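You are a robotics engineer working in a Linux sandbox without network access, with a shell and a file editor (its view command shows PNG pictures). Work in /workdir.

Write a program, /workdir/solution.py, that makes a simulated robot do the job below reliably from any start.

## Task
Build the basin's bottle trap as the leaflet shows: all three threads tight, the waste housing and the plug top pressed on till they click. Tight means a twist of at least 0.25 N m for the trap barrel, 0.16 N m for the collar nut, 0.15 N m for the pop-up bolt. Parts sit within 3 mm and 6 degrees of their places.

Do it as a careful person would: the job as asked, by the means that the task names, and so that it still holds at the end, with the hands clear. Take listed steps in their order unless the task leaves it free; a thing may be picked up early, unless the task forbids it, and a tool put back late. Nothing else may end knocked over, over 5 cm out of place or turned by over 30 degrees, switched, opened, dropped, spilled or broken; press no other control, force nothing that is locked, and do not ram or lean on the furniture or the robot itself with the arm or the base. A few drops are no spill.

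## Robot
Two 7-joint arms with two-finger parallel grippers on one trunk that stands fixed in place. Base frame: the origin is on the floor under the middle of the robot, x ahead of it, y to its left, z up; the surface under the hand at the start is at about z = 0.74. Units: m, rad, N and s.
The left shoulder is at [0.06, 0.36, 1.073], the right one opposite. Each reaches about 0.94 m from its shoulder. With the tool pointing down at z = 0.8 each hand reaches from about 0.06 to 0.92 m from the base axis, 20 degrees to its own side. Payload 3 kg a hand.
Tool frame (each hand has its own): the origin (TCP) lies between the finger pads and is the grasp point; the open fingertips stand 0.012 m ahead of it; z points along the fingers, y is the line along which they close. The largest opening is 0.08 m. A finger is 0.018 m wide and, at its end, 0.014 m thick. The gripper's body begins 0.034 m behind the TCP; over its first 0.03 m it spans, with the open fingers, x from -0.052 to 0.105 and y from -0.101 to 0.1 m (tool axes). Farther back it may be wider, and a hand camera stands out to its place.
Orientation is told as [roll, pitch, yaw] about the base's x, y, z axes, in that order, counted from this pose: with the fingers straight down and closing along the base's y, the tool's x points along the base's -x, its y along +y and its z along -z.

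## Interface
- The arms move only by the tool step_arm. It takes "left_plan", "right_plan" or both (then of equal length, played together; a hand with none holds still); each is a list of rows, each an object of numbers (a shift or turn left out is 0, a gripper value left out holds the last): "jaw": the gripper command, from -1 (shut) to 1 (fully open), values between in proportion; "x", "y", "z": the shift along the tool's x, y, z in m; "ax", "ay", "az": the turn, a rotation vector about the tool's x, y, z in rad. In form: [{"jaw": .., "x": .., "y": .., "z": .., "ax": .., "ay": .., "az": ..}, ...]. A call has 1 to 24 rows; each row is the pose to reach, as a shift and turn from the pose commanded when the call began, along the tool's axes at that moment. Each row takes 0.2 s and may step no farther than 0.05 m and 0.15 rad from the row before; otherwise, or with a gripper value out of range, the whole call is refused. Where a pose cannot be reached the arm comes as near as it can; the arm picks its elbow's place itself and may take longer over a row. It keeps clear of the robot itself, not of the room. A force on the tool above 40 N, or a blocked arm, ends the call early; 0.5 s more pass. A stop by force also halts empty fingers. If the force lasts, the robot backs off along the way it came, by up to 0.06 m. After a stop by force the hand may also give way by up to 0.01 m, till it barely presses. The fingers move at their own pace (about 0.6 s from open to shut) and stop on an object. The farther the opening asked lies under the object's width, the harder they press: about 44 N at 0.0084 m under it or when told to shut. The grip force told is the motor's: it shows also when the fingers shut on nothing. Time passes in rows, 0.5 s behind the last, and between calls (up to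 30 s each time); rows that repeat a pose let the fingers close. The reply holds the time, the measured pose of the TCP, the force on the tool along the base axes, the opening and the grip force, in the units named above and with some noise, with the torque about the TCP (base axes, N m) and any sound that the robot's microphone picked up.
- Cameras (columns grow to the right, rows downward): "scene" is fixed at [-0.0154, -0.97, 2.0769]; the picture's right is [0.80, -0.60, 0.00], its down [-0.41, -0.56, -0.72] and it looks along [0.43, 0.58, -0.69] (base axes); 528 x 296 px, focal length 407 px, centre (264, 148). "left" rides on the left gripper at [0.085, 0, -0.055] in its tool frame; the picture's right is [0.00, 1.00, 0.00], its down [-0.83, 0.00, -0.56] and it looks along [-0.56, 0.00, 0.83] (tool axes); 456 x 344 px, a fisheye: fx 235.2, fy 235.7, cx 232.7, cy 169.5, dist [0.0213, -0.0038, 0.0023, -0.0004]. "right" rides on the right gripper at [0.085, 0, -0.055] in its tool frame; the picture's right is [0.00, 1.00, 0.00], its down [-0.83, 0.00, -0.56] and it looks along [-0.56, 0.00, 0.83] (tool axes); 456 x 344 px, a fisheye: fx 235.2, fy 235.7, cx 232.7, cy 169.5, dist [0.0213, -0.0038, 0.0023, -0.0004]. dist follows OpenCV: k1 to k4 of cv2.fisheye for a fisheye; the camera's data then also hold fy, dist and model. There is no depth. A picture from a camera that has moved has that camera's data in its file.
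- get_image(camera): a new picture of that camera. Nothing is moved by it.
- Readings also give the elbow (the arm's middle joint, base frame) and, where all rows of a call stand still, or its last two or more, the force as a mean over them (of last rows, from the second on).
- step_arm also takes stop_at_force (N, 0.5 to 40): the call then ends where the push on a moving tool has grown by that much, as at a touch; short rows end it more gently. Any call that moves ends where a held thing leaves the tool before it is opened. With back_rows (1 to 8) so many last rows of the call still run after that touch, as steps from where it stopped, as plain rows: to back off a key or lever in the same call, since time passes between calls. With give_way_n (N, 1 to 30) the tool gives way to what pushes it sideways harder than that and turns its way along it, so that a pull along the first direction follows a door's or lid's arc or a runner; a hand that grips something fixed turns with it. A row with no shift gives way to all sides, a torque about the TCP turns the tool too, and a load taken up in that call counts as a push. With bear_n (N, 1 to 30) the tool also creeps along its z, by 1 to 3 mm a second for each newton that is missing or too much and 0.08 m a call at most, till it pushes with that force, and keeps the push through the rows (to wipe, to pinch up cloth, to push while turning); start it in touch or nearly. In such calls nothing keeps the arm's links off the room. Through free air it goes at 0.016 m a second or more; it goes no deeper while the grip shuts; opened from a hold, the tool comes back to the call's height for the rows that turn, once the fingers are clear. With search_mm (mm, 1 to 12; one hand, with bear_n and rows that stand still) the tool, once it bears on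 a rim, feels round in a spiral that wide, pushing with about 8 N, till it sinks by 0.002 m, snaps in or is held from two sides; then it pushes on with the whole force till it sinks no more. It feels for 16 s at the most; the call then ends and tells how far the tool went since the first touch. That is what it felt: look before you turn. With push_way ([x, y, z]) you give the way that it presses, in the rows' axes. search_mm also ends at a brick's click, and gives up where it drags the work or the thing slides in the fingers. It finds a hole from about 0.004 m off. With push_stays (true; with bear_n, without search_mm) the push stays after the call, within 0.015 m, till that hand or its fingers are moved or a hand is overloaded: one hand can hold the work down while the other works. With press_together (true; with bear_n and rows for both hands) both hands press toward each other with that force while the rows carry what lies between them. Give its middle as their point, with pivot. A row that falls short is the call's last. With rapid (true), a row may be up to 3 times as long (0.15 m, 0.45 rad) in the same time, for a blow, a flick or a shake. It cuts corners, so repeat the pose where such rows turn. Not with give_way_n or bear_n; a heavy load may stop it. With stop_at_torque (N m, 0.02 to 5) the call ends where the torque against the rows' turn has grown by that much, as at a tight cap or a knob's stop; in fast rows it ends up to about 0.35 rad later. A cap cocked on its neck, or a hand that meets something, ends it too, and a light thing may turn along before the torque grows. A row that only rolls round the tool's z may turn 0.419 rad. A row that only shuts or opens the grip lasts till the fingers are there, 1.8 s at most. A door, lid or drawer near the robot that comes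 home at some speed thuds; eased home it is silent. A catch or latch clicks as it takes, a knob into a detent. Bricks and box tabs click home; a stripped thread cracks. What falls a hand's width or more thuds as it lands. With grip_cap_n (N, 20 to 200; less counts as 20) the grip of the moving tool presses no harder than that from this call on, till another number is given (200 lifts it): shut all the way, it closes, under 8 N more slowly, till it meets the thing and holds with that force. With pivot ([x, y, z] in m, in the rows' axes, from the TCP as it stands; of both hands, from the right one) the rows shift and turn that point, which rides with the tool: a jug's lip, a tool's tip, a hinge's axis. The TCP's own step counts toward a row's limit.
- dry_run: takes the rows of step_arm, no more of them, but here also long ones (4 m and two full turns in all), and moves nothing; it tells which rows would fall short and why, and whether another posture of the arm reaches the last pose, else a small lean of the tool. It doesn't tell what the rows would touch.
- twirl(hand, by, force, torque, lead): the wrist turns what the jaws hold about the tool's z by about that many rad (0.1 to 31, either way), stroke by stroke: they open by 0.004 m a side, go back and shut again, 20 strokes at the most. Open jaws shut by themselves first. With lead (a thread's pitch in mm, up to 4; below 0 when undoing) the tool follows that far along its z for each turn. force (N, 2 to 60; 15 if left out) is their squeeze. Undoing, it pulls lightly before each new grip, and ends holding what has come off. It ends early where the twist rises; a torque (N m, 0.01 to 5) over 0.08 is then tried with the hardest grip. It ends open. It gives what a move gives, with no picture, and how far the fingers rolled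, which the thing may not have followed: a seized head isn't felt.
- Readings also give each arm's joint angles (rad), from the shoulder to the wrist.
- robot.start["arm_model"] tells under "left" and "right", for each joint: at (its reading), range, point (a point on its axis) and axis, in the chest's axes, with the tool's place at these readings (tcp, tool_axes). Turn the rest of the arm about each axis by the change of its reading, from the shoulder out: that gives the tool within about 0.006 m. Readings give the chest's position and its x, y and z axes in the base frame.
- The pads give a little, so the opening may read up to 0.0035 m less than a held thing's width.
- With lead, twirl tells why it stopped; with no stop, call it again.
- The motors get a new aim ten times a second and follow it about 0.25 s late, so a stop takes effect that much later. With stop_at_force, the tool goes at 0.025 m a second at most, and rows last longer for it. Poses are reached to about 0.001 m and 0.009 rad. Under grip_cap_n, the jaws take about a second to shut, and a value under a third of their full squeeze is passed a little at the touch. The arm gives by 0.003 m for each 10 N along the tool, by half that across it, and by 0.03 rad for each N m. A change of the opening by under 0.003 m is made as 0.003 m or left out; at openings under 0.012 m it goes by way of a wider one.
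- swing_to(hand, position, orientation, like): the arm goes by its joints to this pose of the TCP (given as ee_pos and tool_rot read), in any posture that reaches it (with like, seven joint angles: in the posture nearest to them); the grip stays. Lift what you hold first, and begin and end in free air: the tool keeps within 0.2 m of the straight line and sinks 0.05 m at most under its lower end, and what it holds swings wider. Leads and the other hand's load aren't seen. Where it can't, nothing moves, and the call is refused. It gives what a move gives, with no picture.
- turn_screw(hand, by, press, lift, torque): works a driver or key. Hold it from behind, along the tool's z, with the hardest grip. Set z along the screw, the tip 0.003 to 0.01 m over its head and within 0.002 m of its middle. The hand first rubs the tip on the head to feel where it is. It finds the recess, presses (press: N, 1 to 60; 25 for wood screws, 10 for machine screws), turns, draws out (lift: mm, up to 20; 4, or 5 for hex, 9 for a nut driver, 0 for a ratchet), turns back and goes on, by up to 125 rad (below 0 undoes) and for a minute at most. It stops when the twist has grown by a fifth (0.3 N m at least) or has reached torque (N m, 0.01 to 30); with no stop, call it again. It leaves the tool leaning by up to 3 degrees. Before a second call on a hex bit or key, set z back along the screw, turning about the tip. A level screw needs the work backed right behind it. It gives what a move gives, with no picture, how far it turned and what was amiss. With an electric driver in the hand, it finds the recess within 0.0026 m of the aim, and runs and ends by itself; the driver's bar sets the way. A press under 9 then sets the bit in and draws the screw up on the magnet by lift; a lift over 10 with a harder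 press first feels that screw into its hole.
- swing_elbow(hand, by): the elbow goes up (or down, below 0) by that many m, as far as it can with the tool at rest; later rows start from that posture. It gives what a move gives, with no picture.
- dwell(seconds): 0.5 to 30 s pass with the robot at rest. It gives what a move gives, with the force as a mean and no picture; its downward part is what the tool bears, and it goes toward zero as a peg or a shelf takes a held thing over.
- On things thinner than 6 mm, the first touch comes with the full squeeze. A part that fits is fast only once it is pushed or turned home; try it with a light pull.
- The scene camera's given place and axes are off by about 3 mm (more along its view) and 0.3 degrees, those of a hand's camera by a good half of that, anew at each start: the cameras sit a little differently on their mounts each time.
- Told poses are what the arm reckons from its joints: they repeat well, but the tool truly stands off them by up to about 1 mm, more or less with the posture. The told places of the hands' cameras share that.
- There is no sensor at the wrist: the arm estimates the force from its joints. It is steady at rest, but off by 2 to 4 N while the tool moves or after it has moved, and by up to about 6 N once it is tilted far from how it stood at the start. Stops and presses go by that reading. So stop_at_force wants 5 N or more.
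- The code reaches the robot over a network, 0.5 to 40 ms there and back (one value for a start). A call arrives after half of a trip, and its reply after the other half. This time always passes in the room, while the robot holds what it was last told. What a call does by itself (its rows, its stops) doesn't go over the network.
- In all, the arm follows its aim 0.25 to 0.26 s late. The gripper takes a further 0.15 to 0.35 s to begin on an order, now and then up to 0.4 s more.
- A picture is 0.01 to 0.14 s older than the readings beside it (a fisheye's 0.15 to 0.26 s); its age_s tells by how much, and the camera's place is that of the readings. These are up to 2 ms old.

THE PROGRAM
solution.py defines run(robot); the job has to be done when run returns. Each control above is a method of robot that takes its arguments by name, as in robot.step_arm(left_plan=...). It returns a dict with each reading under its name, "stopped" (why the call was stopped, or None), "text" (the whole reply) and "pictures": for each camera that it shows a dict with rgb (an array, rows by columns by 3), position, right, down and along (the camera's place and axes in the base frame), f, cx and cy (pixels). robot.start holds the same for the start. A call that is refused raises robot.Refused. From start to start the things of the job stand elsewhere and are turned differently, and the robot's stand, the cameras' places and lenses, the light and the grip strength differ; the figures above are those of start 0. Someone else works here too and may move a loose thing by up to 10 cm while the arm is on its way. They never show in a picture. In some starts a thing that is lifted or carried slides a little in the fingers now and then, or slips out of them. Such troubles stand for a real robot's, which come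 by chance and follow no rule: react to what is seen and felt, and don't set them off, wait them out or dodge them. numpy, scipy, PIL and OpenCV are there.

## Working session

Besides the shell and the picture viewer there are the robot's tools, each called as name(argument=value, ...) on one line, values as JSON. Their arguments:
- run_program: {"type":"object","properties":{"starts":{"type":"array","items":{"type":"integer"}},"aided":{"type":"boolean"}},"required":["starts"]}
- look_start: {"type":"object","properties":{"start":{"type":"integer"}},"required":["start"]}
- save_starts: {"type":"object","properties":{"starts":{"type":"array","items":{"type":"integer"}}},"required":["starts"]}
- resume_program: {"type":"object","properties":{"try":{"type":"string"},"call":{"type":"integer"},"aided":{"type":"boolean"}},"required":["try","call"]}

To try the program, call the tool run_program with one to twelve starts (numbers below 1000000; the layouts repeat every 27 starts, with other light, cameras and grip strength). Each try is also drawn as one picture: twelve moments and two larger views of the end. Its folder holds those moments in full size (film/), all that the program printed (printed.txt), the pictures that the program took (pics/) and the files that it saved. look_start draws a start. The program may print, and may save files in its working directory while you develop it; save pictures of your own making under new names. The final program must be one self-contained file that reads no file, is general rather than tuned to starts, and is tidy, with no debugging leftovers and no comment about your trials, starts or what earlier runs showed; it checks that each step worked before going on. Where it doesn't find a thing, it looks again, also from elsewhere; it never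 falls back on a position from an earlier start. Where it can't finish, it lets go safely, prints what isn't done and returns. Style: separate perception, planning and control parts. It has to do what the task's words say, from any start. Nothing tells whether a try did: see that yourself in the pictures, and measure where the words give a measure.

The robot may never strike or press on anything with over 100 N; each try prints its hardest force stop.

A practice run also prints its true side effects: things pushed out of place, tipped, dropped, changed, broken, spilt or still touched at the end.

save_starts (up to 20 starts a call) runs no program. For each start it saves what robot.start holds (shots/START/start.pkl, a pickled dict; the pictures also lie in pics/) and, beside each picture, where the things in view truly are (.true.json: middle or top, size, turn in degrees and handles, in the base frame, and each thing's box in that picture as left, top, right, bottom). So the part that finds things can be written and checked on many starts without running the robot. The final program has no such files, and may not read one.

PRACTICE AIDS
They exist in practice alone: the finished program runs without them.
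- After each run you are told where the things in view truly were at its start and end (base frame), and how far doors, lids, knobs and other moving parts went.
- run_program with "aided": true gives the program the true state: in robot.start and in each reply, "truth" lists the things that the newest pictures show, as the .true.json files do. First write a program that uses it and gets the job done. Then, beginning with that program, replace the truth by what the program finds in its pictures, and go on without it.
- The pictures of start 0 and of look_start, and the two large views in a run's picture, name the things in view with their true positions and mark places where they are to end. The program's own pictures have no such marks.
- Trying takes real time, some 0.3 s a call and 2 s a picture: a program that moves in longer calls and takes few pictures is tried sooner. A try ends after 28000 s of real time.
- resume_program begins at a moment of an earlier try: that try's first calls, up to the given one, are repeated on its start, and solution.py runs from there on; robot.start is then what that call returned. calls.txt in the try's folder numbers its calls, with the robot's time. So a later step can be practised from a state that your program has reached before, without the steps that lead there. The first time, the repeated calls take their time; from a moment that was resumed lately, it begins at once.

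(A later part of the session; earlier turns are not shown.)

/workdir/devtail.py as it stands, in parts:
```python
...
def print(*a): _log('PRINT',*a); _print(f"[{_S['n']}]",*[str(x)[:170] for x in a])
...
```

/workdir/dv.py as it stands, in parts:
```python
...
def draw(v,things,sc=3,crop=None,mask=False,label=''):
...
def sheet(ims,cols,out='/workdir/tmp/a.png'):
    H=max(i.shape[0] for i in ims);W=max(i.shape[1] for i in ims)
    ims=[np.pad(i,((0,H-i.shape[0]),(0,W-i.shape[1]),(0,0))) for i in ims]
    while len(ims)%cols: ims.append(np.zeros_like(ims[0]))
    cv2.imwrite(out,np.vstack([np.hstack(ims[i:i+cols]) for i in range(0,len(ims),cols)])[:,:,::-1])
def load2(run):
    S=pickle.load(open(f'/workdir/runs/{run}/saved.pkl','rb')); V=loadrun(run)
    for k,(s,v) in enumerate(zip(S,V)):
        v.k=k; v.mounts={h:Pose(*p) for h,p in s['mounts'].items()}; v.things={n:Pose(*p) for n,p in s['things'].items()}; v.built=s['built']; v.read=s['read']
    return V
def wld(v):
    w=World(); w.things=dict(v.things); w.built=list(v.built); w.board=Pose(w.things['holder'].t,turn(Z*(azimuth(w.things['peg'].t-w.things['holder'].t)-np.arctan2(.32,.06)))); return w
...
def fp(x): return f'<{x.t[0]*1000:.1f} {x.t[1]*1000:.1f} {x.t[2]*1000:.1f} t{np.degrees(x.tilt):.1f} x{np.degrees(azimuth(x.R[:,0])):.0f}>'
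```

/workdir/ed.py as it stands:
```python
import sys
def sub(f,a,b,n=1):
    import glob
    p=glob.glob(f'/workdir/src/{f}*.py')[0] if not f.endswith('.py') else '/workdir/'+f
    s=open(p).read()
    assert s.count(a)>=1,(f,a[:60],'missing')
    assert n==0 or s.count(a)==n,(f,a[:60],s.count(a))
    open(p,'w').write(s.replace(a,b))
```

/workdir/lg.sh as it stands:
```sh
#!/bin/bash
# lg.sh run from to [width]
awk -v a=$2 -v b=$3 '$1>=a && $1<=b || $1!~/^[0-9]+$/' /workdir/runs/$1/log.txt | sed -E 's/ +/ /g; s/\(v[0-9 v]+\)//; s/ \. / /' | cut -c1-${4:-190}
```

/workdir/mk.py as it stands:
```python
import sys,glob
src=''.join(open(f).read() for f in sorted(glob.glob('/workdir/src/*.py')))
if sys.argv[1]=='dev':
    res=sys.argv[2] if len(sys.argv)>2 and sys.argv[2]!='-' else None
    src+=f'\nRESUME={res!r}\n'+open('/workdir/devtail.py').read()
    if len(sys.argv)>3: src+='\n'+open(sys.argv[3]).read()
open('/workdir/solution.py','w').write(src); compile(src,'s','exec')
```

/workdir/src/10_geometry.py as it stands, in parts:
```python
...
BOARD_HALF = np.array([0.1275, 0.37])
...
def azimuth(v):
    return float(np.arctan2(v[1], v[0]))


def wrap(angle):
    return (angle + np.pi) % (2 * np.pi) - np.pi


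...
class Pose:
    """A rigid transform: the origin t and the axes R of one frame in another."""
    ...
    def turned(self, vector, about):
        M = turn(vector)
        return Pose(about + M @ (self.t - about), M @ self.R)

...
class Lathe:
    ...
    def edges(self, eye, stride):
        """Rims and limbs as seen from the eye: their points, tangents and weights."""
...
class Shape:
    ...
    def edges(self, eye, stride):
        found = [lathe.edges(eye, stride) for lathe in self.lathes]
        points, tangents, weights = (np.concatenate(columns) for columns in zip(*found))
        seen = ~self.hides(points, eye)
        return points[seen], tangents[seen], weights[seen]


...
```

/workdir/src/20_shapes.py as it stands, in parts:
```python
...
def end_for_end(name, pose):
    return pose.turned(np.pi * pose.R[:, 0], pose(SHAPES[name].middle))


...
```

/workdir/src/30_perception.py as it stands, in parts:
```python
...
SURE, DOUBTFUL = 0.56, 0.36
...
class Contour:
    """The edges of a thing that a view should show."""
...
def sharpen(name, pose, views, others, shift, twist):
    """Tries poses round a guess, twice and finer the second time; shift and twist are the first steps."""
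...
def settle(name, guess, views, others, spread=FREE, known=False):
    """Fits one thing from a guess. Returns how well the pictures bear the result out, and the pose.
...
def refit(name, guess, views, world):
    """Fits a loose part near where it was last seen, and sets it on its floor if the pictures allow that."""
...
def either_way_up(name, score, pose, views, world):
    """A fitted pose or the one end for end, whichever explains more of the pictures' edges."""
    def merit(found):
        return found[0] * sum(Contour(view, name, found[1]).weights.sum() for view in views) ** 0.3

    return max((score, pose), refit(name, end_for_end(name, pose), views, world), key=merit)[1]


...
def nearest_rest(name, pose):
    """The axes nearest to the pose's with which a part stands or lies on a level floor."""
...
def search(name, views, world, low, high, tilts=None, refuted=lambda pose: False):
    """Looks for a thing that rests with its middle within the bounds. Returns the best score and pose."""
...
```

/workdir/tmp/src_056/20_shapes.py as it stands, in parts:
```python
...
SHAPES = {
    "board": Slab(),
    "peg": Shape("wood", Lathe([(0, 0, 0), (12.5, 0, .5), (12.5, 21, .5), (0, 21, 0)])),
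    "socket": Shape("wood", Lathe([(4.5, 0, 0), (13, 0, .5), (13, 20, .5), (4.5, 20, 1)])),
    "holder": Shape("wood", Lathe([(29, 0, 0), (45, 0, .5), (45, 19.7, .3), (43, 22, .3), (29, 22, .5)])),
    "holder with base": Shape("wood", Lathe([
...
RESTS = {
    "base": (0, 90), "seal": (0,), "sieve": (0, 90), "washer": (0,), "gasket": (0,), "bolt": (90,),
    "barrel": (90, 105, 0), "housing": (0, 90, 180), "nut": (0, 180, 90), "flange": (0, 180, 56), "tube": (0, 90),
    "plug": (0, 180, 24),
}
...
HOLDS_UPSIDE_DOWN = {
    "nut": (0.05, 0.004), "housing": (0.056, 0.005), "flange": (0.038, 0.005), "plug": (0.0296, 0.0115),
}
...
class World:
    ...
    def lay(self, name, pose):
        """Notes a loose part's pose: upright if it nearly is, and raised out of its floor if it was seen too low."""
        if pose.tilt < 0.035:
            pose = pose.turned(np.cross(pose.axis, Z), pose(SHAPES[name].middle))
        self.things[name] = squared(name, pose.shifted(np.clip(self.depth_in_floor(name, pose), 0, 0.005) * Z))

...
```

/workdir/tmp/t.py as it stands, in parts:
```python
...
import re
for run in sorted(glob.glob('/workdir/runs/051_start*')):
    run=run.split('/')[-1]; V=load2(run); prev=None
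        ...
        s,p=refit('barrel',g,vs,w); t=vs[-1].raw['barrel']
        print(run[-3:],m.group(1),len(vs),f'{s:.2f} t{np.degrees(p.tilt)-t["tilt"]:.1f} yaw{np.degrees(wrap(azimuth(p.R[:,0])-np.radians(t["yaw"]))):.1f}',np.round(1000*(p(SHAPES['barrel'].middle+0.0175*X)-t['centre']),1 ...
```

```bash
cd /workdir; cat > tmp/t2.py <<'EOF'
exec(open('/workdir/dv.py').read())
V=load2('051_start294'); ims=[]
for v in V:
    if 128<=int(v.name)<=143 or int(v.name) in (12,): 
        if 'barrel' in v.things:
            p=v.things['barrel']; print(v.name,fp(p),v.raw.get('barrel'))
            ims.append(draw(v,{'barrel':p},2,(p(SHAPES['barrel'].middle),110),label=v.name))
sheet(ims,4)
EOF
python tmp/t2.py; grep -n "barrel" runs/051_start294/log.txt | head -22 | cut -c1-220
```

```text
130 <829.9 234.4 777.6 t92.5 x2> {'name': 'trap barrel', 'centre': [0.813, 0.27, 0.772], 'size': [0.093, 0.058, 0.072], 'yaw': -177.0, 'tilt': 93, 'foot_top_z': [0.733, 0.811]}
133 <829.9 234.4 777.6 t92.5 x2> {'name': 'trap barrel', 'centre': [0.813, 0.27, 0.772], 'size': [0.093, 0.058, 0.072], 'yaw': -177.0, 'tilt': 93, 'foot_top_z': [0.733, 0.811]}
136 <829.9 234.4 777.6 t92.5 x2> {'name': 'trap barrel', 'centre': [0.813, 0.27, 0.772], 'size': [0.093, 0.058, 0.072], 'yaw': -177.0, 'tilt': 93, 'foot_top_z': [0.733, 0.811]}
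140 <830.0 234.3 779.6 t92.7 x1> {'name': 'trap barrel', 'centre': [0.813, 0.27, 0.772], 'size': [0.093, 0.058, 0.072], 'yaw': -177.0, 'tilt': 93, 'foot_top_z': [0.733, 0.811]}
143 <828.2 235.4 780.7 t95.8 x-2> {'name': 'trap barrel', 'centre': [0.813, 0.27, 0.772], 'size': [0.093, 0.058, 0.072], 'yaw': -177.0, 'tilt': 93, 'foot_top_z': [0.733, 0.811]}
26:  49     56  search barrel (v0 v1 v2 v3 v4 v5) . [0.5121, -0.4015] [0.9671, 0.5385] -> (0.5515 <829.9 234.4 776.8 t92.5 x2>) mid[0.845, 0.2709, 0.7701] TRUTH [0.813, 0.27, 0.772] t93 y-177.0 cpu191
108: 130    206 ===== barrel real855 cpu224
109: 130    206 inspect barrel
113: 136    214  refit barrel <829.9 234.4 777.6 t92.5 x2> (v32 v33) . -> (0.5731 <830.0 234.3 776.6 t92.7 x1>) mid[0.8451, 0.2705, 0.7688] TRUTH [0.813, 0.27, 0.772] t93 y-177.0 
114: 136    214 to_trap . barrel -> Carry(2.4 left G<-1.4 -2.4 73.7 t115.0 x60>w0.04)  
115: 136    214 travel left <810.8 353.9 866.3 t150.9 x88> 0.052 (barrel)
116: 140    222 refit barrel <830.0 234.3 779.6 t92.7 x1> (v34) . -> (0.4953 <828.2 235.4 780.7 t95.8 x-2>) mid[0.8442, 0.2707, 0.7708] TRUTH [0.813, 0.27, 0.772] t93 y-177.0 
117: 140    222 travel left <818.9 331.0 822.6 t150.9 x88> 0.052 (barrel)
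118: 143    224 refit barrel <828.2 235.4 780.7 t95.8 x-2> (v34 v35) . -> (0.5235 <830.3 232.3 776.0 t93.3 x0>) mid[0.8452, 0.2683, 0.767] TRUTH [0.813, 0.27, 0.772] t93 y-177.0 
119: 143    224 take left barrel G<-1.4 -2.4 73.7 t115.0 x60>w0.04
122: 150    235 fit_held barrel <-65.7 -0.0 33.6 t115.0 x76> (v36) -> (0.5681 <-65.5 0.1 34.1 t115.8 x76>) d[0.0002, 0.0001, 0.0004] a0.014 mid[0.8459, 0.2692, 0.797] TRUTH [0.813, 0.27, 0.802] t93 y-177.0 
124: 150    235 put_on left barrel [24]
127: 157    245  fit_held barrel <-65.5 0.1 34.1 t115.8 x76> (v38) -> (0.4173 <-65.5 0.2 33.8 t115.5 x76>) d[-0.0001, 0.0001, -0.0003] a0.006 mid[0.7566, 0.0694, 0.8676] TRUTH [0.725, 0.078, 0.87] t0 y146.0 
129: 157    245  fit_slid barrel <-65.5 0.1 34.1 t115.8 x76> (v38) -> (0.4929 <-70.6 0.4 37.7 t116.1 x76>) d[-0.0051, 0.0003, 0.0036] a0.005 mid[0.7574, 0.0701, 0.8614] TRUTH [0.725, 0.078, 0.87] t0 y146.0 
130: 157    245  aim_at base (v37 v38) ((barrel <739.6 69.6 831.5 t0.3 x-46>) (barrel <739.2 69.4 831.6 t0.1 x0>)) -> False <738.9 69.7 747.7 t0.6 x-0>TRUTH [0.74, 0.07, 0.776] t0 y-90.0 
138: 166    259  fit_on_trap barrel (v39 v40) . -> (0.5619 <740.1 70.4 799.1 t0.6 x148>) mid[0.7256, 0.0799, 0.8351] TRUTH [0.726, 0.08, 0.837] t0 y146.0 cpu4
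139: 166    259 turn_part barrel 14.7
140: 166    259  travel left <740.1 70.4 921.6 t180.0 x-127> 0.052 (base sieve seal barrel) True
141: 171    271  aim_at barrel (v41) -> True <740.3 70.3 799.0 t0.8 x149>TRUTH [0.726, 0.08, 0.837] t0 y146.0 
143: 174    276  wind barrel (0.4703 left <0.0 0.0 72.5 t180.0 x-127> 4.32) 14.7
160: 209    327  fit_on_trap barrel (v42 v43 v44) . -> (0.5863 <739.6 70.2 795.5 t0.6 x24>) mid[0.7555, 0.0771, 0.8316] TRUTH [0.756, 0.077, 0.832] t0 y24.0 cpu5
161: 209    327 tighten barrel
```

View /workdir/tmp/a.png

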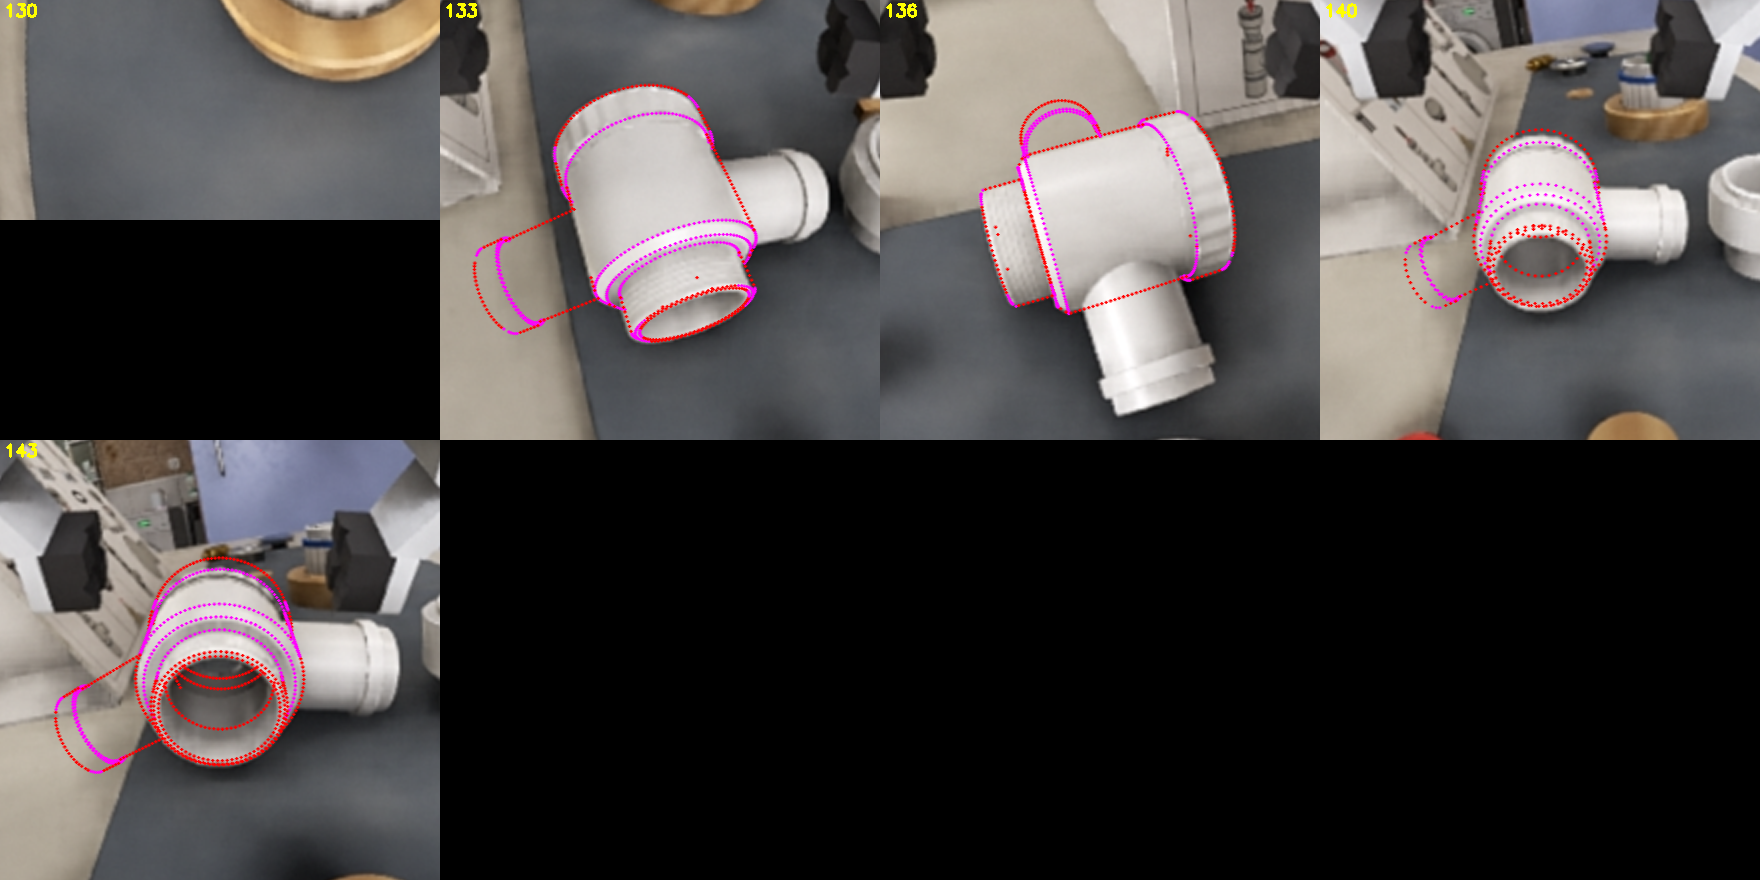

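```bash
cd /workdir; cat > tmp/e.py <<'EOF'
import sys; sys.path.insert(0,'/workdir')
from ed import sub
sub('30','''def either_way_up(name, score, pose, views, world):
    """A fitted pose or the one end for end, whichever explains more of the pictures' edges."""
    def merit(found):
        return found[0] * sum(Contour(view, name, found[1]).weights.sum() for view in views) ** 0.3

    return max((score, pose), refit(name, end_for_end(name, pose), views, world), key=merit)[1]
''','''def either_way(name, score, pose, views, world):
    """A fit or that of its reverse, whichever explains more of the pictures' edges.

    The reverse lies end for end; the barrel's has the outlet on the other side.
    """
    def merit(found):
        return found[0] * sum(Contour(view, name, found[1]).weights.sum() for view in views) ** 0.3

    if name == "barrel":
        reverse = Pose(pose.t, nearest_rest(name, pose.turned(np.pi * pose.axis, pose.t)))
    else:
        reverse = end_for_end(name, pose)
    return max((score, pose), refit(name, reverse, views, world), key=merit)
''')
sub('30','''                score, pose = settle(name, sharpen(name, guess, near[:3], others, 0.003, 0.16), near, others)
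''','''                score, pose = settle(name, sharpen(name, guess, near[:3], others, 0.003, 0.16), near, others)
                if name == "barrel" and score > DOUBTFUL:
                    score, pose = either_way(name, score, pose, near, world)
''')
sub('60','''        world.lay(name, either_way_up(name, score, pose, views, world) if name in HOLDS_UPSIDE_DOWN else pose)
''','''        if name in ("barrel", *HOLDS_UPSIDE_DOWN):
            score, pose = either_way(name, score, pose, views, world)
        world.lay(name, pose)
''')
EOF
python tmp/e.py; cat > tmp/t2.py <<'EOF'
exec(open('/workdir/dv.py').read())
import sys
for run in sorted(glob.glob('/workdir/runs/051_start*')):
    run=run.split('/')[-1]; V=load2(run); last=next(v for v in V if 'barrel' in v.things); w=wld(last)
    for n in list(RESTS)[list(RESTS).index('barrel'):]: w.things.pop(n,None)
    for v in V[:6]: v.mounts=last.mounts
    t0=time.process_time(); s,p=search('barrel',V[:6],w,w.board.t[:2]-BOARD_HALF-0.1,w.board.t[:2]+BOARD_HALF+0.1)
    t=next(v.raw['barrel'] for v in V if 'barrel' in v.raw)
    print(run[-3:],f'{s:.2f} t{np.degrees(p.tilt)-t["tilt"]:.1f} yaw{np.degrees(wrap(azimuth(p.R[:,0])-np.radians(t["yaw"]))):.1f}',np.round(1000*(p(SHAPES['barrel'].middle+0.0175*X)-t['centre']),1),f'cpu{time.process_time()-t0:.0f}',flush=True)
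EOF
python tmp/t2.py
```

```text
270 0.65 t0.1 yaw0.3 [ 0.   0.3 -0.8] cpu15
271 0.58 t0.4 yaw1.3 [-0.3  0.6  0.4] cpu23
273 0.63 t-0.4 yaw0.1 [ 0.5  0.1 -0.4] cpu6
274 0.59 t0.1 yaw0.1 [-1.7 -0.  -1.6] cpu16
275 0.56 t-0.4 yaw-0.4 [-0.8  0.4 -0.7] cpu6
276 0.59 t-0.8 yaw-0.0 [ 0.4  0.8 -0. ] cpu5
280 0.52 t-0.2 yaw0.5 [-1.2 -1.2  0.2] cpu210
281 0.53 t1.1 yaw1.7 [-1.4  0.6 -1.3] cpu192
283 0.65 t0.5 yaw0.3 [-1.  -1.4 -0.5] cpu24
289 0.58 t0.0 yaw-0.5 [-1.3  0.1  1.2] cpu30
292 0.61 t-2.0 yaw-0.3 [ 0.9  2.3 -1.3] cpu10
Still running in the background as job /tmp/bash_jobs.1000/fb12f4ef07c0 (pid 11832).
```

```bash
cd /workdir; sleep 45; tail -1 /tmp/bash_jobs.1000/fb12f4ef07c0/stdout; python tmp/unused.py; python mk.py dev -; rm -rf tmp/src_056; cp -r src tmp/src_056
```

```text
292 0.61 t-2.0 yaw-0.3 [ 0.9  2.3 -1.3] cpu10
once: ['__call__', '__matmul__']
attr never read: set()
edges {'eye', 'stride'}
hides {'eye'}
undefined: set()
```

run_program(starts=[299,304,305,306,309,311,312,313,314,315,317,322], aided=true)

```text
start 299: the program ran to its end; ended at 1378 s after 884 calls; force stops 0; side effects: none; picture: runs/056_start299/film.png
truly, at the start (base frame, m): hair sieve middle [0.666, -0.069, 0.777], turned 59.0 degrees; base seal middle [0.672, 0.105, 0.759], turned -90.0 degrees; dip tube middle [0.797, 0.175, 0.797], turned 73.0 degrees; tube washer middle [0.817, -0.04, 0.751], turned 170.0 degrees; waste gasket middle [0.672, -0.255, 0.76], turned -90.0 degrees; strainer flange middle [0.771, -0.279, 0.757], turned 0.0 degrees; trap barrel middle [0.608, 0.266, 0.768], turned -28.0 degrees; collar nut middle [0.604, -0.402, 0.755], turned -91.0 degrees; waste housing middle [0.811, 0.096, 0.769], turned 107.0 degrees;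 pop-up bolt middle [0.723, -0.374, 0.759], turned 70.0 degrees; plug top middle [0.849, -0.385, 0.758], turned -70.0 degrees; trap base middle [0.74, -0.03, 0.776], turned -90.0 degrees; grey draining board middle [0.74, -0.03, 0.755], turned -90.0 degrees
truly, at the end (base frame, m): base seal middle [0.739, -0.031, 0.792], turned 6.0 degrees; dip tube middle [0.739, -0.031, 0.859], turned -169.0 degrees; waste gasket middle [0.739, -0.031, 0.933], turned -114.0 degrees; strainer flange middle [0.739, -0.03, 0.931], turned -18.0 degrees; trap barrel middle [0.736, -0.014, 0.831], turned 99.0 degrees; collar nut middle [0.739, -0.031, 0.867], turned 72.0 degrees; waste housing middle [0.739, -0.031, 0.913], turned 87.0 degrees; pop-up bolt middle [0.739, -0.031, 0.941], turned -34.0 degrees; plug top middle [0.739, -0.031, 0.971], turned -71.0 degrees
[270] The barrel is tight with a twist of 0.36 N m
[513] The nut is tight with a twist of 0.22 N m
[820] The bolt is tight with a twist of 0.20 N m
[884] The trap is built

start 304: the program ran to its end; ended at 1787 s after 1203 calls; force stops 0; side effects: none; picture: runs/056_start304/film.png
truly, at the start (base frame, m): hair sieve middle [0.637, 0.0, 0.777], turned -66.0 degrees; base seal middle [0.672, 0.155, 0.759], turned -90.0 degrees; dip tube middle [0.774, 0.129, 0.797], turned -51.0 degrees; tube washer middle [0.743, 0.36, 0.751], turned 114.0 degrees; waste gasket middle [0.672, -0.205, 0.76], turned -90.0 degrees; strainer flange middle [0.789, -0.172, 0.757], turned 176.0 degrees; trap barrel middle [0.62, 0.368, 0.77], turned 153.0 degrees; collar nut middle [0.639, -0.113, 0.758], turned 26.0 degrees; waste housing middle [0.775, -0.067, 0.769], turned 81.0 degrees; pop-up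 bolt middle [0.706, -0.317, 0.759], turned 85.0 degrees; plug top middle [0.81, -0.326, 0.758], turned -170.0 degrees; trap base middle [0.74, 0.02, 0.776], turned -90.0 degrees; grey draining board middle [0.74, 0.02, 0.755], turned -90.0 degrees
truly, at the end (base frame, m): base seal middle [0.741, 0.02, 0.792], turned -115.0 degrees; dip tube middle [0.741, 0.02, 0.859], turned -70.0 degrees; waste gasket middle [0.742, 0.019, 0.933], turned -116.0 degrees; strainer flange middle [0.742, 0.019, 0.931], turned 165.0 degrees; trap barrel middle [0.736, 0.036, 0.831], turned 106.0 degrees; collar nut middle [0.741, 0.019, 0.867], turned 32.0 degrees; waste housing middle [0.741, 0.02, 0.913], turned 56.0 degrees; pop-up bolt middle [0.741, 0.02, 0.941], turned -148.0 degrees; plug top middle [0.741, 0.02, 0.971], turned -114.0 degrees
[95] While fitting the seal: stopped in row 6 (left hand): the held thing left the tool; the commanded pose is now the measured one
[311] The barrel is tight with a twist of 0.34 N m
[400] While fitting the washer: the washer does not sit right on the trap
[449] While fitting the washer: stopped in row 1 (right hand): the held thing left the tool; the commanded pose is now the measured one
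[538] No view from there: the left hand has no free way
[717] The nut is tight with a twist of 0.23 N m
[861] While fitting the bolt: stopped in row 14 (right hand): the held thing left the tool; the commanded pose is now the measured one
[883] While fitting the bolt: the bolt rests otherwise than was thought
[903] While fitting the bolt: the bolt rests otherwise than was thought
[1094] The bolt is tight with a twist of 0.23 N m
[1122] While fitting the plug: stopped in row 5 (right hand): the held thing left the tool; the commanded pose is now the measured one
[1203] The trap is built

start 305: the program ran to its end; ended at 1352 s after 883 calls; force stops 0; side effects: none; picture: runs/056_start305/film.png
truly, at the start (base frame, m): hair sieve middle [0.738, 0.355, 0.774], turned -29.0 degrees; base seal middle [0.672, 0.105, 0.759], turned -90.0 degrees; dip tube middle [0.841, 0.181, 0.797], turned 174.0 degrees; tube washer middle [0.872, 0.235, 0.75], turned 95.0 degrees; waste gasket middle [0.672, -0.255, 0.76], turned -90.0 degrees; strainer flange middle [0.628, -0.379, 0.757], turned -4.0 degrees; trap barrel middle [0.724, 0.199, 0.772], turned 176.0 degrees; collar nut middle [0.735, -0.177, 0.758], turned 104.0 degrees; waste housing middle [0.821, -0.082, 0.769], turned 72.0 degrees; pop-up bolt middle [0.74, -0.089, 0.759], turned -37.0 degrees; plug top middle [0.656, -0.078, 0.758], turned -23.0 degrees; trap base middle [0.74, -0.03, 0.776], turned -90.0 degrees; grey draining board middle [0.74, -0.03, 0.755], turned -90.0 degrees
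truly, at the end (base frame, m): base seal middle [0.741, -0.029, 0.792], turned 44.0 degrees; dip tube middle [0.741, -0.03, 0.859], turned 33.0 degrees; waste gasket middle [0.741, -0.031, 0.933], turned -115.0 degrees; strainer flange middle [0.741, -0.03, 0.931], turned -30.0 degrees; trap barrel middle [0.734, -0.046, 0.831], turned -113.0 degrees; collar nut middle [0.741, -0.03, 0.867], turned -17.0 degrees; waste housing middle [0.741, -0.03, 0.913], turned 46.0 degrees; pop-up bolt middle [0.741, -0.03, 0.941], turned -104.0 degrees; plug top middle [0.741, -0.03, 0.971], turned -24.0 degrees
[299] The barrel is tight with a twist of 0.37 N m
[518] The nut is tight with a twist of 0.21 N m
[818] The bolt is tight with a twist of 0.23 N m
[883] The trap is built

start 306: the program ran to its end; ended at 1260 s after 817 calls; force stops 0; side effects: none; picture: runs/056_start306/film.png
truly, at the start (base frame, m): hair sieve middle [0.883, 0.32, 0.773], turned 166.0 degrees; base seal middle [0.672, 0.105, 0.759], turned -90.0 degrees; dip tube middle [0.767, 0.247, 0.797], turned -178.0 degrees; tube washer middle [0.684, 0.196, 0.751], turned 15.0 degrees; waste gasket middle [0.672, -0.255, 0.76], turned -90.0 degrees; strainer flange middle [0.802, -0.255, 0.757], turned -90.0 degrees; trap barrel middle [0.636, 0.297, 0.771], turned -165.0 degrees; collar nut middle [0.73, -0.187, 0.758], turned 88.0 degrees; waste housing middle [0.618, -0.057, 0.769], turned -24.0 degrees; pop-up bolt middle [0.802, -0.037, 0.759], turned 45.0 degrees; plug top middle [0.748, -0.388, 0.758], turned 163.0 degrees; trap base middle [0.74, -0.03, 0.776], turned -90.0 degrees; grey draining board middle [0.74, -0.03, 0.755], turned -90.0 degrees; bottle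 trap leaflet middle [1.001, -0.175, 0.873], turned -85.0 degrees
truly, at the end (base frame, m): base seal middle [0.741, -0.03, 0.792], turned 42.0 degrees; dip tube middle [0.74, -0.03, 0.859], turned 7.0 degrees; waste gasket middle [0.739, -0.03, 0.933], turned -119.0 degrees; strainer flange middle [0.739, -0.03, 0.931], turned -117.0 degrees; trap barrel middle [0.734, -0.046, 0.831], turned -112.0 degrees; collar nut middle [0.74, -0.03, 0.867], turned -31.0 degrees; waste housing middle [0.74, -0.03, 0.913], turned -51.0 degrees; pop-up bolt middle [0.74, -0.03, 0.941], turned 131.0 degrees; plug top middle [0.74, -0.03, 0.971], turned 161.0 degrees
[280] The barrel is tight with a twist of 0.44 N m
[467] The nut is tight with a twist of 0.37 N m
[753] The bolt is tight with a twist of 0.20 N m
[817] The trap is built

start 309: the program ran to its end; ended at 1549 s after 1001 calls; force stops 0; side effects: none; picture: runs/056_start309/film.png
truly, at the start (base frame, m): hair sieve middle [0.778, 0.161, 0.777], turned -32.0 degrees; base seal middle [0.672, 0.205, 0.759], turned -90.0 degrees; dip tube middle [0.742, 0.351, 0.797], turned -166.0 degrees; tube washer middle [0.689, 0.423, 0.751], turned 83.0 degrees; waste gasket middle [0.672, -0.155, 0.76], turned -90.0 degrees; strainer flange middle [0.802, -0.155, 0.757], turned -90.0 degrees; trap barrel middle [0.865, 0.325, 0.772], turned -97.0 degrees; collar nut middle [0.605, -0.084, 0.757], turned 98.0 degrees; waste housing middle [0.75, -0.044, 0.769], turned -75.0 degrees; pop-up bolt middle [0.66, 0.006, 0.759], turned -17.0 degrees; plug top middle [0.714, -0.29, 0.758], turned 114.0 degrees; trap base middle [0.74, 0.07, 0.776], turned -90.0 degrees; grey draining board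 middle [0.74, 0.07, 0.755], turned -90.0 degrees; bottle trap leaflet middle [0.992, -0.036, 0.873], turned -88.0 degrees
truly, at the end (base frame, m): base seal middle [0.74, 0.069, 0.792], turned -174.0 degrees; dip tube middle [0.741, 0.069, 0.859], turned 82.0 degrees; waste gasket middle [0.741, 0.07, 0.933], turned -123.0 degrees; strainer flange middle [0.741, 0.069, 0.931], turned -61.0 degrees; trap barrel middle [0.732, 0.055, 0.831], turned -120.0 degrees; collar nut middle [0.741, 0.07, 0.867], turned 16.0 degrees; waste housing middle [0.741, 0.069, 0.913], turned -136.0 degrees; pop-up bolt middle [0.741, 0.069, 0.941], turned -34.0 degrees; plug top middle [0.741, 0.069, 0.971], turned 114.0 degrees
[334] The barrel is tight with a twist of 0.33 N m
[598] The nut is tight with a twist of 0.30 N m
[740] While fitting the bolt: stopped in row 13 (right hand): the held thing left the tool; the commanded pose is now the measured one
[758] No view from there: the right hand has no free way
[933] The bolt is tight with a twist of 0.20 N m
[1001] The trap is built

start 311: the program ran to its end; ended at 1508 s after 1011 calls; force stops 1, the hardest at 40 N; side effects: none; picture: runs/056_start311/film.png
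truly, at the start (base frame, m): hair sieve middle [0.76, 0.199, 0.777], turned -81.0 degrees; base seal middle [0.672, 0.205, 0.759], turned -90.0 degrees; dip tube middle [0.646, 0.29, 0.797], turned -7.0 degrees; tube washer middle [0.782, 0.447, 0.749], turned -14.0 degrees; waste gasket middle [0.672, -0.155, 0.76], turned -90.0 degrees; strainer flange middle [0.802, -0.155, 0.757], turned -90.0 degrees; trap barrel middle [0.617, 0.385, 0.77], turned 173.0 degrees; collar nut middle [0.647, 0.044, 0.758], turned -94.0 degrees; waste housing middle [0.634, -0.236, 0.77], turned -51.0 degrees; pop-up bolt middle [0.742, -0.008, 0.759], turned -124.0 degrees; plug top middle [0.796, -0.282, 0.758], turned 149.0 degrees; trap base middle [0.74, 0.07, 0.776], turned -90.0 degrees
truly, at the end (base frame, m): base seal middle [0.741, 0.07, 0.792], turned 55.0 degrees; dip tube middle [0.741, 0.07, 0.859], turned 120.0 degrees; waste gasket middle [0.742, 0.07, 0.933], turned 66.0 degrees; strainer flange middle [0.741, 0.071, 0.931], turned -114.0 degrees; trap barrel middle [0.737, 0.053, 0.831], turned -103.0 degrees; collar nut middle [0.741, 0.07, 0.867], turned 53.0 degrees; waste housing middle [0.741, 0.07, 0.913], turned 129.0 degrees; pop-up bolt middle [0.741, 0.07, 0.941], turned 150.0 degrees; plug top middle [0.741, 0.07, 0.971], turned 154.0 degrees
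[91] While fitting the sieve: the sieve is not where it was
[353] The barrel is tight with a twist of 0.34 N m
[564] The nut is tight with a twist of 0.41 N m
[644] While fitting the gasket: stopped in row 15 (left hand): the held thing left the tool; the commanded pose is now the measured one
[670] No view from there: the left hand has no free way
[698] While fitting the gasket: the gasket did not stay where it was put
[934] The bolt is tight with a twist of 0.20 N m
[1011] The trap is built

start 312: the program ran to its end; ended at 1810 s after 1132 calls; force stops 0; side effects: none; picture: runs/056_start312/film.png
truly, at the start (base frame, m): hair sieve middle [0.691, 0.213, 0.777], turned -33.0 degrees; base seal middle [0.722, 0.105, 0.759], turned -90.0 degrees; dip tube middle [0.838, 0.041, 0.797], turned -164.0 degrees; tube washer middle [0.881, 0.222, 0.751], turned -136.0 degrees; waste gasket middle [0.722, -0.255, 0.76], turned -90.0 degrees; strainer flange middle [0.692, 0.004, 0.757], turned -118.0 degrees; trap barrel middle [0.778, 0.26, 0.772], turned 80.0 degrees; collar nut middle [0.775, -0.343, 0.758], turned 89.0 degrees; waste housing middle [0.819, -0.135, 0.769], turned 123.0 degrees; pop-up bolt middle [0.685, -0.091, 0.759], turned 30.0 degrees; plug top middle [0.858, -0.388, 0.758], turned 122.0 degrees; trap base middle [0.79, -0.03, 0.776], turned -90.0 degrees; grey draining board middle [0.79, -0.03, 0.755], turned -90.0 degrees
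truly, at the end (base frame, m): base seal middle [0.791, -0.029, 0.792], turned -99.0 degrees; dip tube middle [0.79, -0.028, 0.859], turned 150.0 degrees; waste gasket middle [0.791, -0.028, 0.933], turned 171.0 degrees; strainer flange middle [0.79, -0.028, 0.931], turned -133.0 degrees; trap barrel middle [0.79, -0.011, 0.831], turned 91.0 degrees; collar nut middle [0.791, -0.029, 0.867], turned 133.0 degrees; waste housing middle [0.79, -0.028, 0.913], turned 69.0 degrees; pop-up bolt middle [0.79, -0.028, 0.941], turned -62.0 degrees; plug top middle [0.79, -0.028, 0.971], turned 125.0 degrees
[155] While fitting the barrel: the left hand has no free way off the board
[435] The barrel is tight with a twist of 0.43 N m
[621] While fitting the nut: the nut does not sit right on the trap
[688] The nut is tight with a twist of 0.26 N m
[1063] The bolt is tight with a twist of 0.22 N m
[1132] The trap is built

start 313: the program ran to its end; ended at 1338 s after 873 calls; force stops 0; side effects: none; picture: runs/056_start313/film.png
truly, at the start (base frame, m): hair sieve middle [0.746, 0.216, 0.777], turned -50.0 degrees; base seal middle [0.672, 0.105, 0.759], turned -90.0 degrees; dip tube middle [0.73, 0.039, 0.797], turned 155.0 degrees; tube washer middle [0.614, 0.132, 0.751], turned -80.0 degrees; waste gasket middle [0.672, -0.255, 0.76], turned -90.0 degrees; strainer flange middle [0.797, -0.122, 0.757], turned 73.0 degrees; trap barrel middle [0.736, 0.345, 0.769], turned -146.0 degrees; collar nut middle [0.672, -0.165, 0.758], turned -90.0 degrees; waste housing middle [0.66, -0.053, 0.769], turned 84.0 degrees; pop-up bolt middle [0.768, -0.19, 0.759], turned -120.0 degrees; plug top middle [0.767, -0.304, 0.758], turned -14.0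 degrees; trap base middle [0.74, -0.03, 0.776], turned -90.0 degrees; grey draining board middle [0.74, -0.03, 0.755], turned -90.0 degrees
truly, at the end (base frame, m): base seal middle [0.739, -0.029, 0.792], turned -40.0 degrees; dip tube middle [0.74, -0.029, 0.859], turned 137.0 degrees; waste gasket middle [0.74, -0.029, 0.933], turned -150.0 degrees; strainer flange middle [0.74, -0.029, 0.931], turned 45.0 degrees; trap barrel middle [0.734, -0.013, 0.831], turned 108.0 degrees; collar nut middle [0.74, -0.03, 0.867], turned -70.0 degrees; waste housing middle [0.74, -0.029, 0.913], turned 57.0 degrees; pop-up bolt middle [0.74, -0.029, 0.941], turned -83.0 degrees; plug top middle [0.74, -0.029, 0.971], turned 3.0 degrees
[303] The barrel is tight with a twist of 0.62 N m
[523] The nut is tight with a twist of 0.42 N m
[801] The bolt is tight with a twist of 0.20 N m
[873] The trap is built

start 314: the program ran to its end; ended at 1698 s after 1061 calls; force stops 0; side effects: none; picture: runs/056_start314/film.png
truly, at the start (base frame, m): hair sieve middle [0.846, 0.233, 0.777], turned 14.0 degrees; base seal middle [0.722, 0.105, 0.759], turned -90.0 degrees; dip tube middle [0.686, 0.308, 0.797], turned 119.0 degrees; tube washer middle [0.916, 0.206, 0.751], turned 164.0 degrees; waste gasket middle [0.722, -0.255, 0.76], turned -90.0 degrees; strainer flange middle [0.834, -0.268, 0.757], turned -84.0 degrees; trap barrel middle [0.764, 0.261, 0.772], turned 101.0 degrees; collar nut middle [0.685, 0.024, 0.758], turned -33.0 degrees; waste housing middle [0.871, -0.03, 0.769], turned 29.0 degrees; pop-up bolt middle [0.778, -0.41, 0.756], turned -122.0 degrees; plug top middle [0.698, -0.411, 0.755], turned 42.0 degrees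; trap base middle [0.79, -0.03, 0.776], turned -90.0 degrees; grey draining board middle [0.79, -0.03, 0.755], turned -90.0 degrees
truly, at the end (base frame, m): base seal middle [0.79, -0.029, 0.792], turned -68.0 degrees; dip tube middle [0.79, -0.028, 0.859], turned 91.0 degrees; waste gasket middle [0.791, -0.029, 0.933], turned 178.0 degrees; strainer flange middle [0.79, -0.028, 0.931], turned -55.0 degrees; trap barrel middle [0.791, -0.012, 0.831], turned 90.0 degrees; collar nut middle [0.79, -0.029, 0.867], turned 0.0 degrees; waste housing middle [0.79, -0.028, 0.913], turned -9.0 degrees; pop-up bolt middle [0.79, -0.028, 0.941], turned -109.0 degrees; plug top middle [0.79, -0.028, 0.971], turned 119.0 degrees
[318] The barrel is tight with a twist of 0.40 N m
[622] The nut is tight with a twist of 0.22 N m
[992] The bolt is tight with a twist of 0.30 N m
[1061] The trap is built

start 315: the program ran to its end; ended at 1316 s after 869 calls; force stops 0; side effects: none; picture: runs/056_start315/film.png
truly, at the start (base frame, m): hair sieve middle [0.632, 0.028, 0.777], turned -145.0 degrees; base seal middle [0.672, 0.105, 0.759], turned -90.0 degrees; dip tube middle [0.827, 0.15, 0.797], turned 58.0 degrees; tube washer middle [0.74, 0.157, 0.751], turned -114.0 degrees; waste gasket middle [0.672, -0.255, 0.76], turned -90.0 degrees; strainer flange middle [0.63, -0.082, 0.757], turned -64.0 degrees; trap barrel middle [0.671, 0.296, 0.772], turned 149.0 degrees; collar nut middle [0.803, 0.061, 0.758], turned 60.0 degrees; waste housing middle [0.805, -0.12, 0.769], turned 146.0 degrees; pop-up bolt middle [0.735, -0.186, 0.759], turned 65.0 degrees; plug top middle [0.778, -0.356, 0.758], turned -100.0 degrees; trap base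 middle [0.74, -0.03, 0.776], turned -90.0 degrees; grey draining board middle [0.74, -0.03, 0.755], turned -90.0 degrees
truly, at the end (base frame, m): base seal middle [0.741, -0.029, 0.792], turned -87.0 degrees; dip tube middle [0.741, -0.029, 0.859], turned 123.0 degrees; waste gasket middle [0.741, -0.029, 0.933], turned -113.0 degrees; strainer flange middle [0.741, -0.029, 0.931], turned -88.0 degrees; trap barrel middle [0.739, -0.012, 0.831], turned 96.0 degrees; collar nut middle [0.74, -0.029, 0.867], turned 140.0 degrees; waste housing middle [0.741, -0.029, 0.913], turned 121.0 degrees; pop-up bolt middle [0.741, -0.029, 0.941], turned 167.0 degrees; plug top middle [0.741, -0.029, 0.971], turned -112.0 degrees
[300] The barrel is tight with a twist of 0.33 N m
[506] The nut is tight with a twist of 0.23 N m
[789] The bolt is tight with a twist of 0.22 N m
[803] While fitting the plug: the plug is not where it was
[869] The trap is built

start 317: the program ran to its end; ended at 1301 s after 870 calls; force stops 0; side effects: none; picture: runs/056_start317/film.png
truly, at the start (base frame, m): hair sieve middle [0.758, 0.166, 0.777], turned 126.0 degrees; base seal middle [0.672, 0.105, 0.759], turned -90.0 degrees; dip tube middle [0.781, 0.096, 0.797], turned -118.0 degrees; tube washer middle [0.616, 0.054, 0.751], turned -79.0 degrees; waste gasket middle [0.672, -0.255, 0.76], turned -90.0 degrees; strainer flange middle [0.658, -0.166, 0.757], turned -106.0 degrees; trap barrel middle [0.617, 0.307, 0.771], turned -116.0 degrees; collar nut middle [0.637, -0.051, 0.758], turned 74.0 degrees; waste housing middle [0.767, -0.163, 0.769], turned -86.0 degrees; pop-up bolt middle [0.756, -0.336, 0.759], turned 34.0 degrees; plug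 top middle [0.758, -0.41, 0.755], turned -22.0 degrees; trap base middle [0.74, -0.03, 0.776], turned -90.0 degrees; grey draining board middle [0.74, -0.03, 0.755], turned -90.0 degrees
truly, at the end (base frame, m): base seal middle [0.741, -0.029, 0.792], turned 106.0 degrees; dip tube middle [0.74, -0.029, 0.859], turned 1.0 degrees; waste gasket middle [0.74, -0.029, 0.933], turned -110.0 degrees; strainer flange middle [0.74, -0.029, 0.931], turned -127.0 degrees; trap barrel middle [0.736, -0.012, 0.831], turned 106.0 degrees; collar nut middle [0.741, -0.029, 0.867], turned -127.0 degrees; waste housing middle [0.74, -0.029, 0.913], turned -107.0 degrees; pop-up bolt middle [0.74, -0.029, 0.941], turned -36.0 degrees; plug top middle [0.74, -0.029, 0.971], turned -24.0 degrees
[299] The barrel is tight with a twist of 0.43 N m
[522] The nut is tight with a twist of 0.23 N m
[802] The bolt is tight with a twist of 0.21 N m
[870] The trap is built

start 322: the program ran to its end; ended at 1696 s after 1195 calls; force stops 1, the hardest at 41 N; side effects: none; picture: runs/056_start322/film.png
truly, at the start (base frame, m): hair sieve middle [0.746, -0.137, 0.777], turned 169.0 degrees; base seal middle [0.672, 0.105, 0.759], turned -90.0 degrees; dip tube middle [0.894, 0.385, 0.756], turned 133.0 degrees; tube washer middle [0.746, 0.319, 0.751], turned 34.0 degrees; waste gasket middle [0.672, -0.255, 0.76], turned -90.0 degrees; strainer flange middle [0.817, -0.08, 0.757], turned 3.0 degrees; trap barrel middle [0.768, 0.205, 0.772], turned 164.0 degrees; collar nut middle [0.665, -0.004, 0.758], turned 17.0 degrees; waste housing middle [0.666, -0.107, 0.769], turned -158.0 degrees; pop-up bolt middle [0.717, -0.39, 0.759], turned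 77.0 degrees; plug top middle [0.792, -0.36, 0.758], turned 35.0 degrees; trap base middle [0.74, -0.03, 0.776], turned -90.0 degrees; grey draining board middle [0.74, -0.03, 0.755], turned -90.0 degrees
truly, at the end (base frame, m): base seal middle [0.742, -0.029, 0.792], turned -78.0 degrees; dip tube middle [0.743, -0.029, 0.859], turned -160.0 degrees; waste gasket middle [0.674, -0.254, 0.76], turned -90.0 degrees; strainer flange middle [0.77, -0.24, 0.757], turned -13.0 degrees; trap barrel middle [0.736, -0.013, 0.831], turned 111.0 degrees; collar nut middle [0.742, -0.029, 0.867], turned 17.0 degrees; waste housing middle [0.743, -0.028, 0.913], turned -158.0 degrees; pop-up bolt middle [0.719, -0.389, 0.759], turned 77.0 degrees; plug top middle [0.793, -0.359, 0.758], turned 35.0 degrees
[286] The barrel is tight with a twist of 0.33 N m
[539] The nut is tight with a twist of 0.23 N m
[627] While fitting the housing: the housing does not click
[677] While fitting the housing: the housing does not click
[727] While fitting the housing: the housing does not click
[778] While fitting the housing: the housing does not click
[829] While fitting the housing: the housing does not click
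[874] While fitting the housing: stopped in row 3 (right hand): the force on the tool passed its limit at 41 N (the readings are from after the stop); the commanded pose is now
[936] While fitting the housing: the housing does not click
[987] While fitting the housing: the housing does not click
[1039] While fitting the housing: the housing does not click
[1090] While fitting the housing: the housing does not click
[1140] While fitting the housing: the housing does not click
[1191] While fitting the housing: the housing does not click
[1191] Stopping: gave up fitting the housing
[1195] Not done: housing, gasket, flange, bolt, plug
```

```bash
cd /workdir; ./lg.sh 056_start322 556 630 200 | grep -v 'travel\|_leave\|look_at\|swing' | head -90; grep -c . runs/056_start322/calls.txt; grep -n "TEXT" runs/056_start322/log.txt | grep -v 'fall short' | cut -c1-200 | head -30
```

```text
 556 883 feel right <665.2 -106.8 777.9 t180.0 x-90> -> 0.0002565 at<664.9 -106.8 777.9 t179.8 x-90> F[1.0, -1.0, 2.4] 
 557 885 grip right 0.056 200 -> None w0.056 f40.0 
 559 886 fit_held housing <0.0 0.0 30.0 t180.0 x-90>  -> (0.4899 <-0.1 0.3 29.9 t179.9 x-90>) d[-0.0001, 0.0003, -0.0001] a0.002 mid[0.6646, -0.1072, 0.799] TRUTH [0.665, -0.108, 0.799] t0 y-157.0 
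 559 886 hold_as right <-0.1 0.3 29.9 t179.9 x-90>
 559 886 put_on right housing [24]
 565 894 fit_held housing <-0.1 0.3 29.9 t179.9 x-90>  -> (0.4927 <0.0 0.7 29.9 t179.8 x-90>) d[0.0001, 0.0004, 0.0] a0.001 mid[0.7403, -0.0294, 0.9508] TRUTH [0.741, -0.03, 0.951] t0 y-158.0 
 565 894 hold_as right <0.0 0.7 29.9 t179.8 x-90>
 565 894 fit_slid housing <-0.1 0.3 29.9 t179.9 x-90>  -> (0.4536 <-2.6 0.2 31.2 t179.7 x-90>) d[-0.0024, -0.0001, 0.0013] a0.008 mid[0.7407, -0.027, 0.9495] TRUTH [0.741, -0.03, 0.951] t0 y-158.0 
 565 894 aim_at tube  ((housing <742.1 -29.0 929.4 t0.2 x46>) (housing <740.2 -29.5 929.8 t0.4 x0>)) -> False <741.1 -29.3 809.5 t0.1 x-0>TRUTH [0.74, -0.031, 0.859] t180 y-160.0 
 565 894 lower right <741.6 -29.4 922.9 t179.8 x-90> 0.015 0.003
 566 897 feel right <741.6 -29.4 940.9 t179.8 x-90> -> 0.0008691 at<741.3 -30.2 940.7 t179.7 x-91> F[1.7, -1.5, 1.6] 
 568 900 feel right <741.6 -29.4 918.9 t179.8 x-90> 0.003 -> 0.002665 at<741.7 -29.4 921.6 t179.6 x-90> F[0.0, -1.8, 4.6] 
 568 900 sink right <741.6 -29.4 922.9 t179.8 x-90> 0.018 0.004 -> -0.001336 
 568 900 let_go right 0.065
 575 908 fit_on_trap housing  -> (0.5575 <739.2 -30.2 891.9 t0.0 x-0>) mid[0.7392, -0.0302, 0.9129] TRUTH [0.74, -0.03, 0.913] t0 y-157.0 
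 575 908 press_on housing 34 ()
 579 912 aim_at housing  -> True <738.9 -30.3 891.8 t0.1 x-0>TRUTH [0.74, -0.03, 0.913] t0 y-157.0 
 579 912 press right <738.8 -30.3 945.8 t180.0 x-15> 34 True
 583 919 feel right <738.8 -30.3 933.8 t180.0 x-15> 0.003 -> 0.01211 at<739.1 -30.0 945.9 t179.8 x-15> F[1.2, -1.2, 1.6] 
 584 920 push right 0.0025 -> None z0.9458 F[1.2, -2.3, 5.3] 
 585 921 push right 0.0025 -> None z0.9458 F[1.4, -2.2, 8.8] 
 586 922 push right 0.0025 -> None z0.9457 F[0.2, -2.1, 13.2] 
 587 923 push right 0.0025 -> None z0.9457 F[0.5, -2.5, 16.3] 
 588 924 push right 0.0025 -> None z0.9457 F[0.1, -2.6, 19.0] 
 589 926 push right 0.0025 -> None z0.9459 F[-1.2, -3.4, 23.2] 
 590 927 push right 0.0025 -> None z0.9459 F[-0.4, -2.8, 26.2] 
 591 928 push right 0.0025 -> None z0.9459 F[-1.1, -2.9, 30.5] 
 592 929 push right 0.0025 -> None z0.9459 F[-1.0, -3.1, 33.7] 
 593 930 push right 0.0025 -> None z0.9456 F[-2.1, -3.8, 38.0] 
 594 931 push right -0.027 -> None z0.9476 F[1.3, -0.8, 1.1] 
 600 939 fit_on_trap housing  -> (0.6408 <740.0 -29.2 891.9 t0.2 x-0>) mid[0.74, -0.0291, 0.9129] TRUTH [0.741, -0.029, 0.913] t0 y-158.0 
 600 939 press_on housing 37 (<738.8 -30.3 945.8 t180.0 x-15>)
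 604 942 aim_at housing  -> True <739.8 -29.2 891.9 t0.2 x-0>TRUTH [0.741, -0.029, 0.913] t0 y-158.0 
 604 942 press right <739.9 -29.1 945.9 t180.0 x-105> 37 True
 609 949 feel right <739.9 -29.1 933.9 t180.0 x-105> 0.003 -> 0.012 at<739.5 -29.5 945.9 t179.9 x-105> F[0.2, -1.0, 1.9] 
 610 951 push right 0.0025 -> None z0.9458 F[-0.3, -1.3, 5.8] 
 611 952 push right 0.0025 -> None z0.9458 F[-0.9, -1.7, 8.9] 
 612 953 push right 0.0025 -> None z0.9457 F[-1.1, -1.7, 13.3] 
 613 954 push right 0.0025 -> None z0.9456 F[-1.5, -2.4, 16.6] 
 614 955 push right 0.0025 -> None z0.9456 F[-2.3, -2.7, 19.2] 
 615 956 push right 0.0025 -> None z0.9456 F[-2.7, -3.3, 23.9] 
 616 957 push right 0.0025 -> None z0.9457 F[-3.3, -3.2, 26.4] 
 617 959 push right 0.0025 -> None z0.9458 F[-4.3, -4.0, 31.9] 
 618 960 push right 0.0025 -> None z0.9457 F[-5.0, -4.2, 35.4] 
 619 961 push right 0.0025 -> None z0.9457 F[-6.1, -5.1, 38.4] 
 620 962 push right 0.0025 -> None z0.9457 F[-6.2, -5.1, 41.3] 
 621 963 push right -0.0295 -> None z0.9476 F[-0.2, -1.3, 0.5] 
 627 971 fit_on_trap housing  -> (0.677 <740.6 -28.9 891.9 t0.0 x-0>) mid[0.7406, -0.0289, 0.9129] TRUTH [0.742, -0.029, 0.913] t0 y-158.0 
 627 971 PRINT While fitting the housing: the housing does not click
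 627 971 recover
 627 971 ===== housing real1770 cpu123
 627 971 press_on housing 34 ()
1195
```

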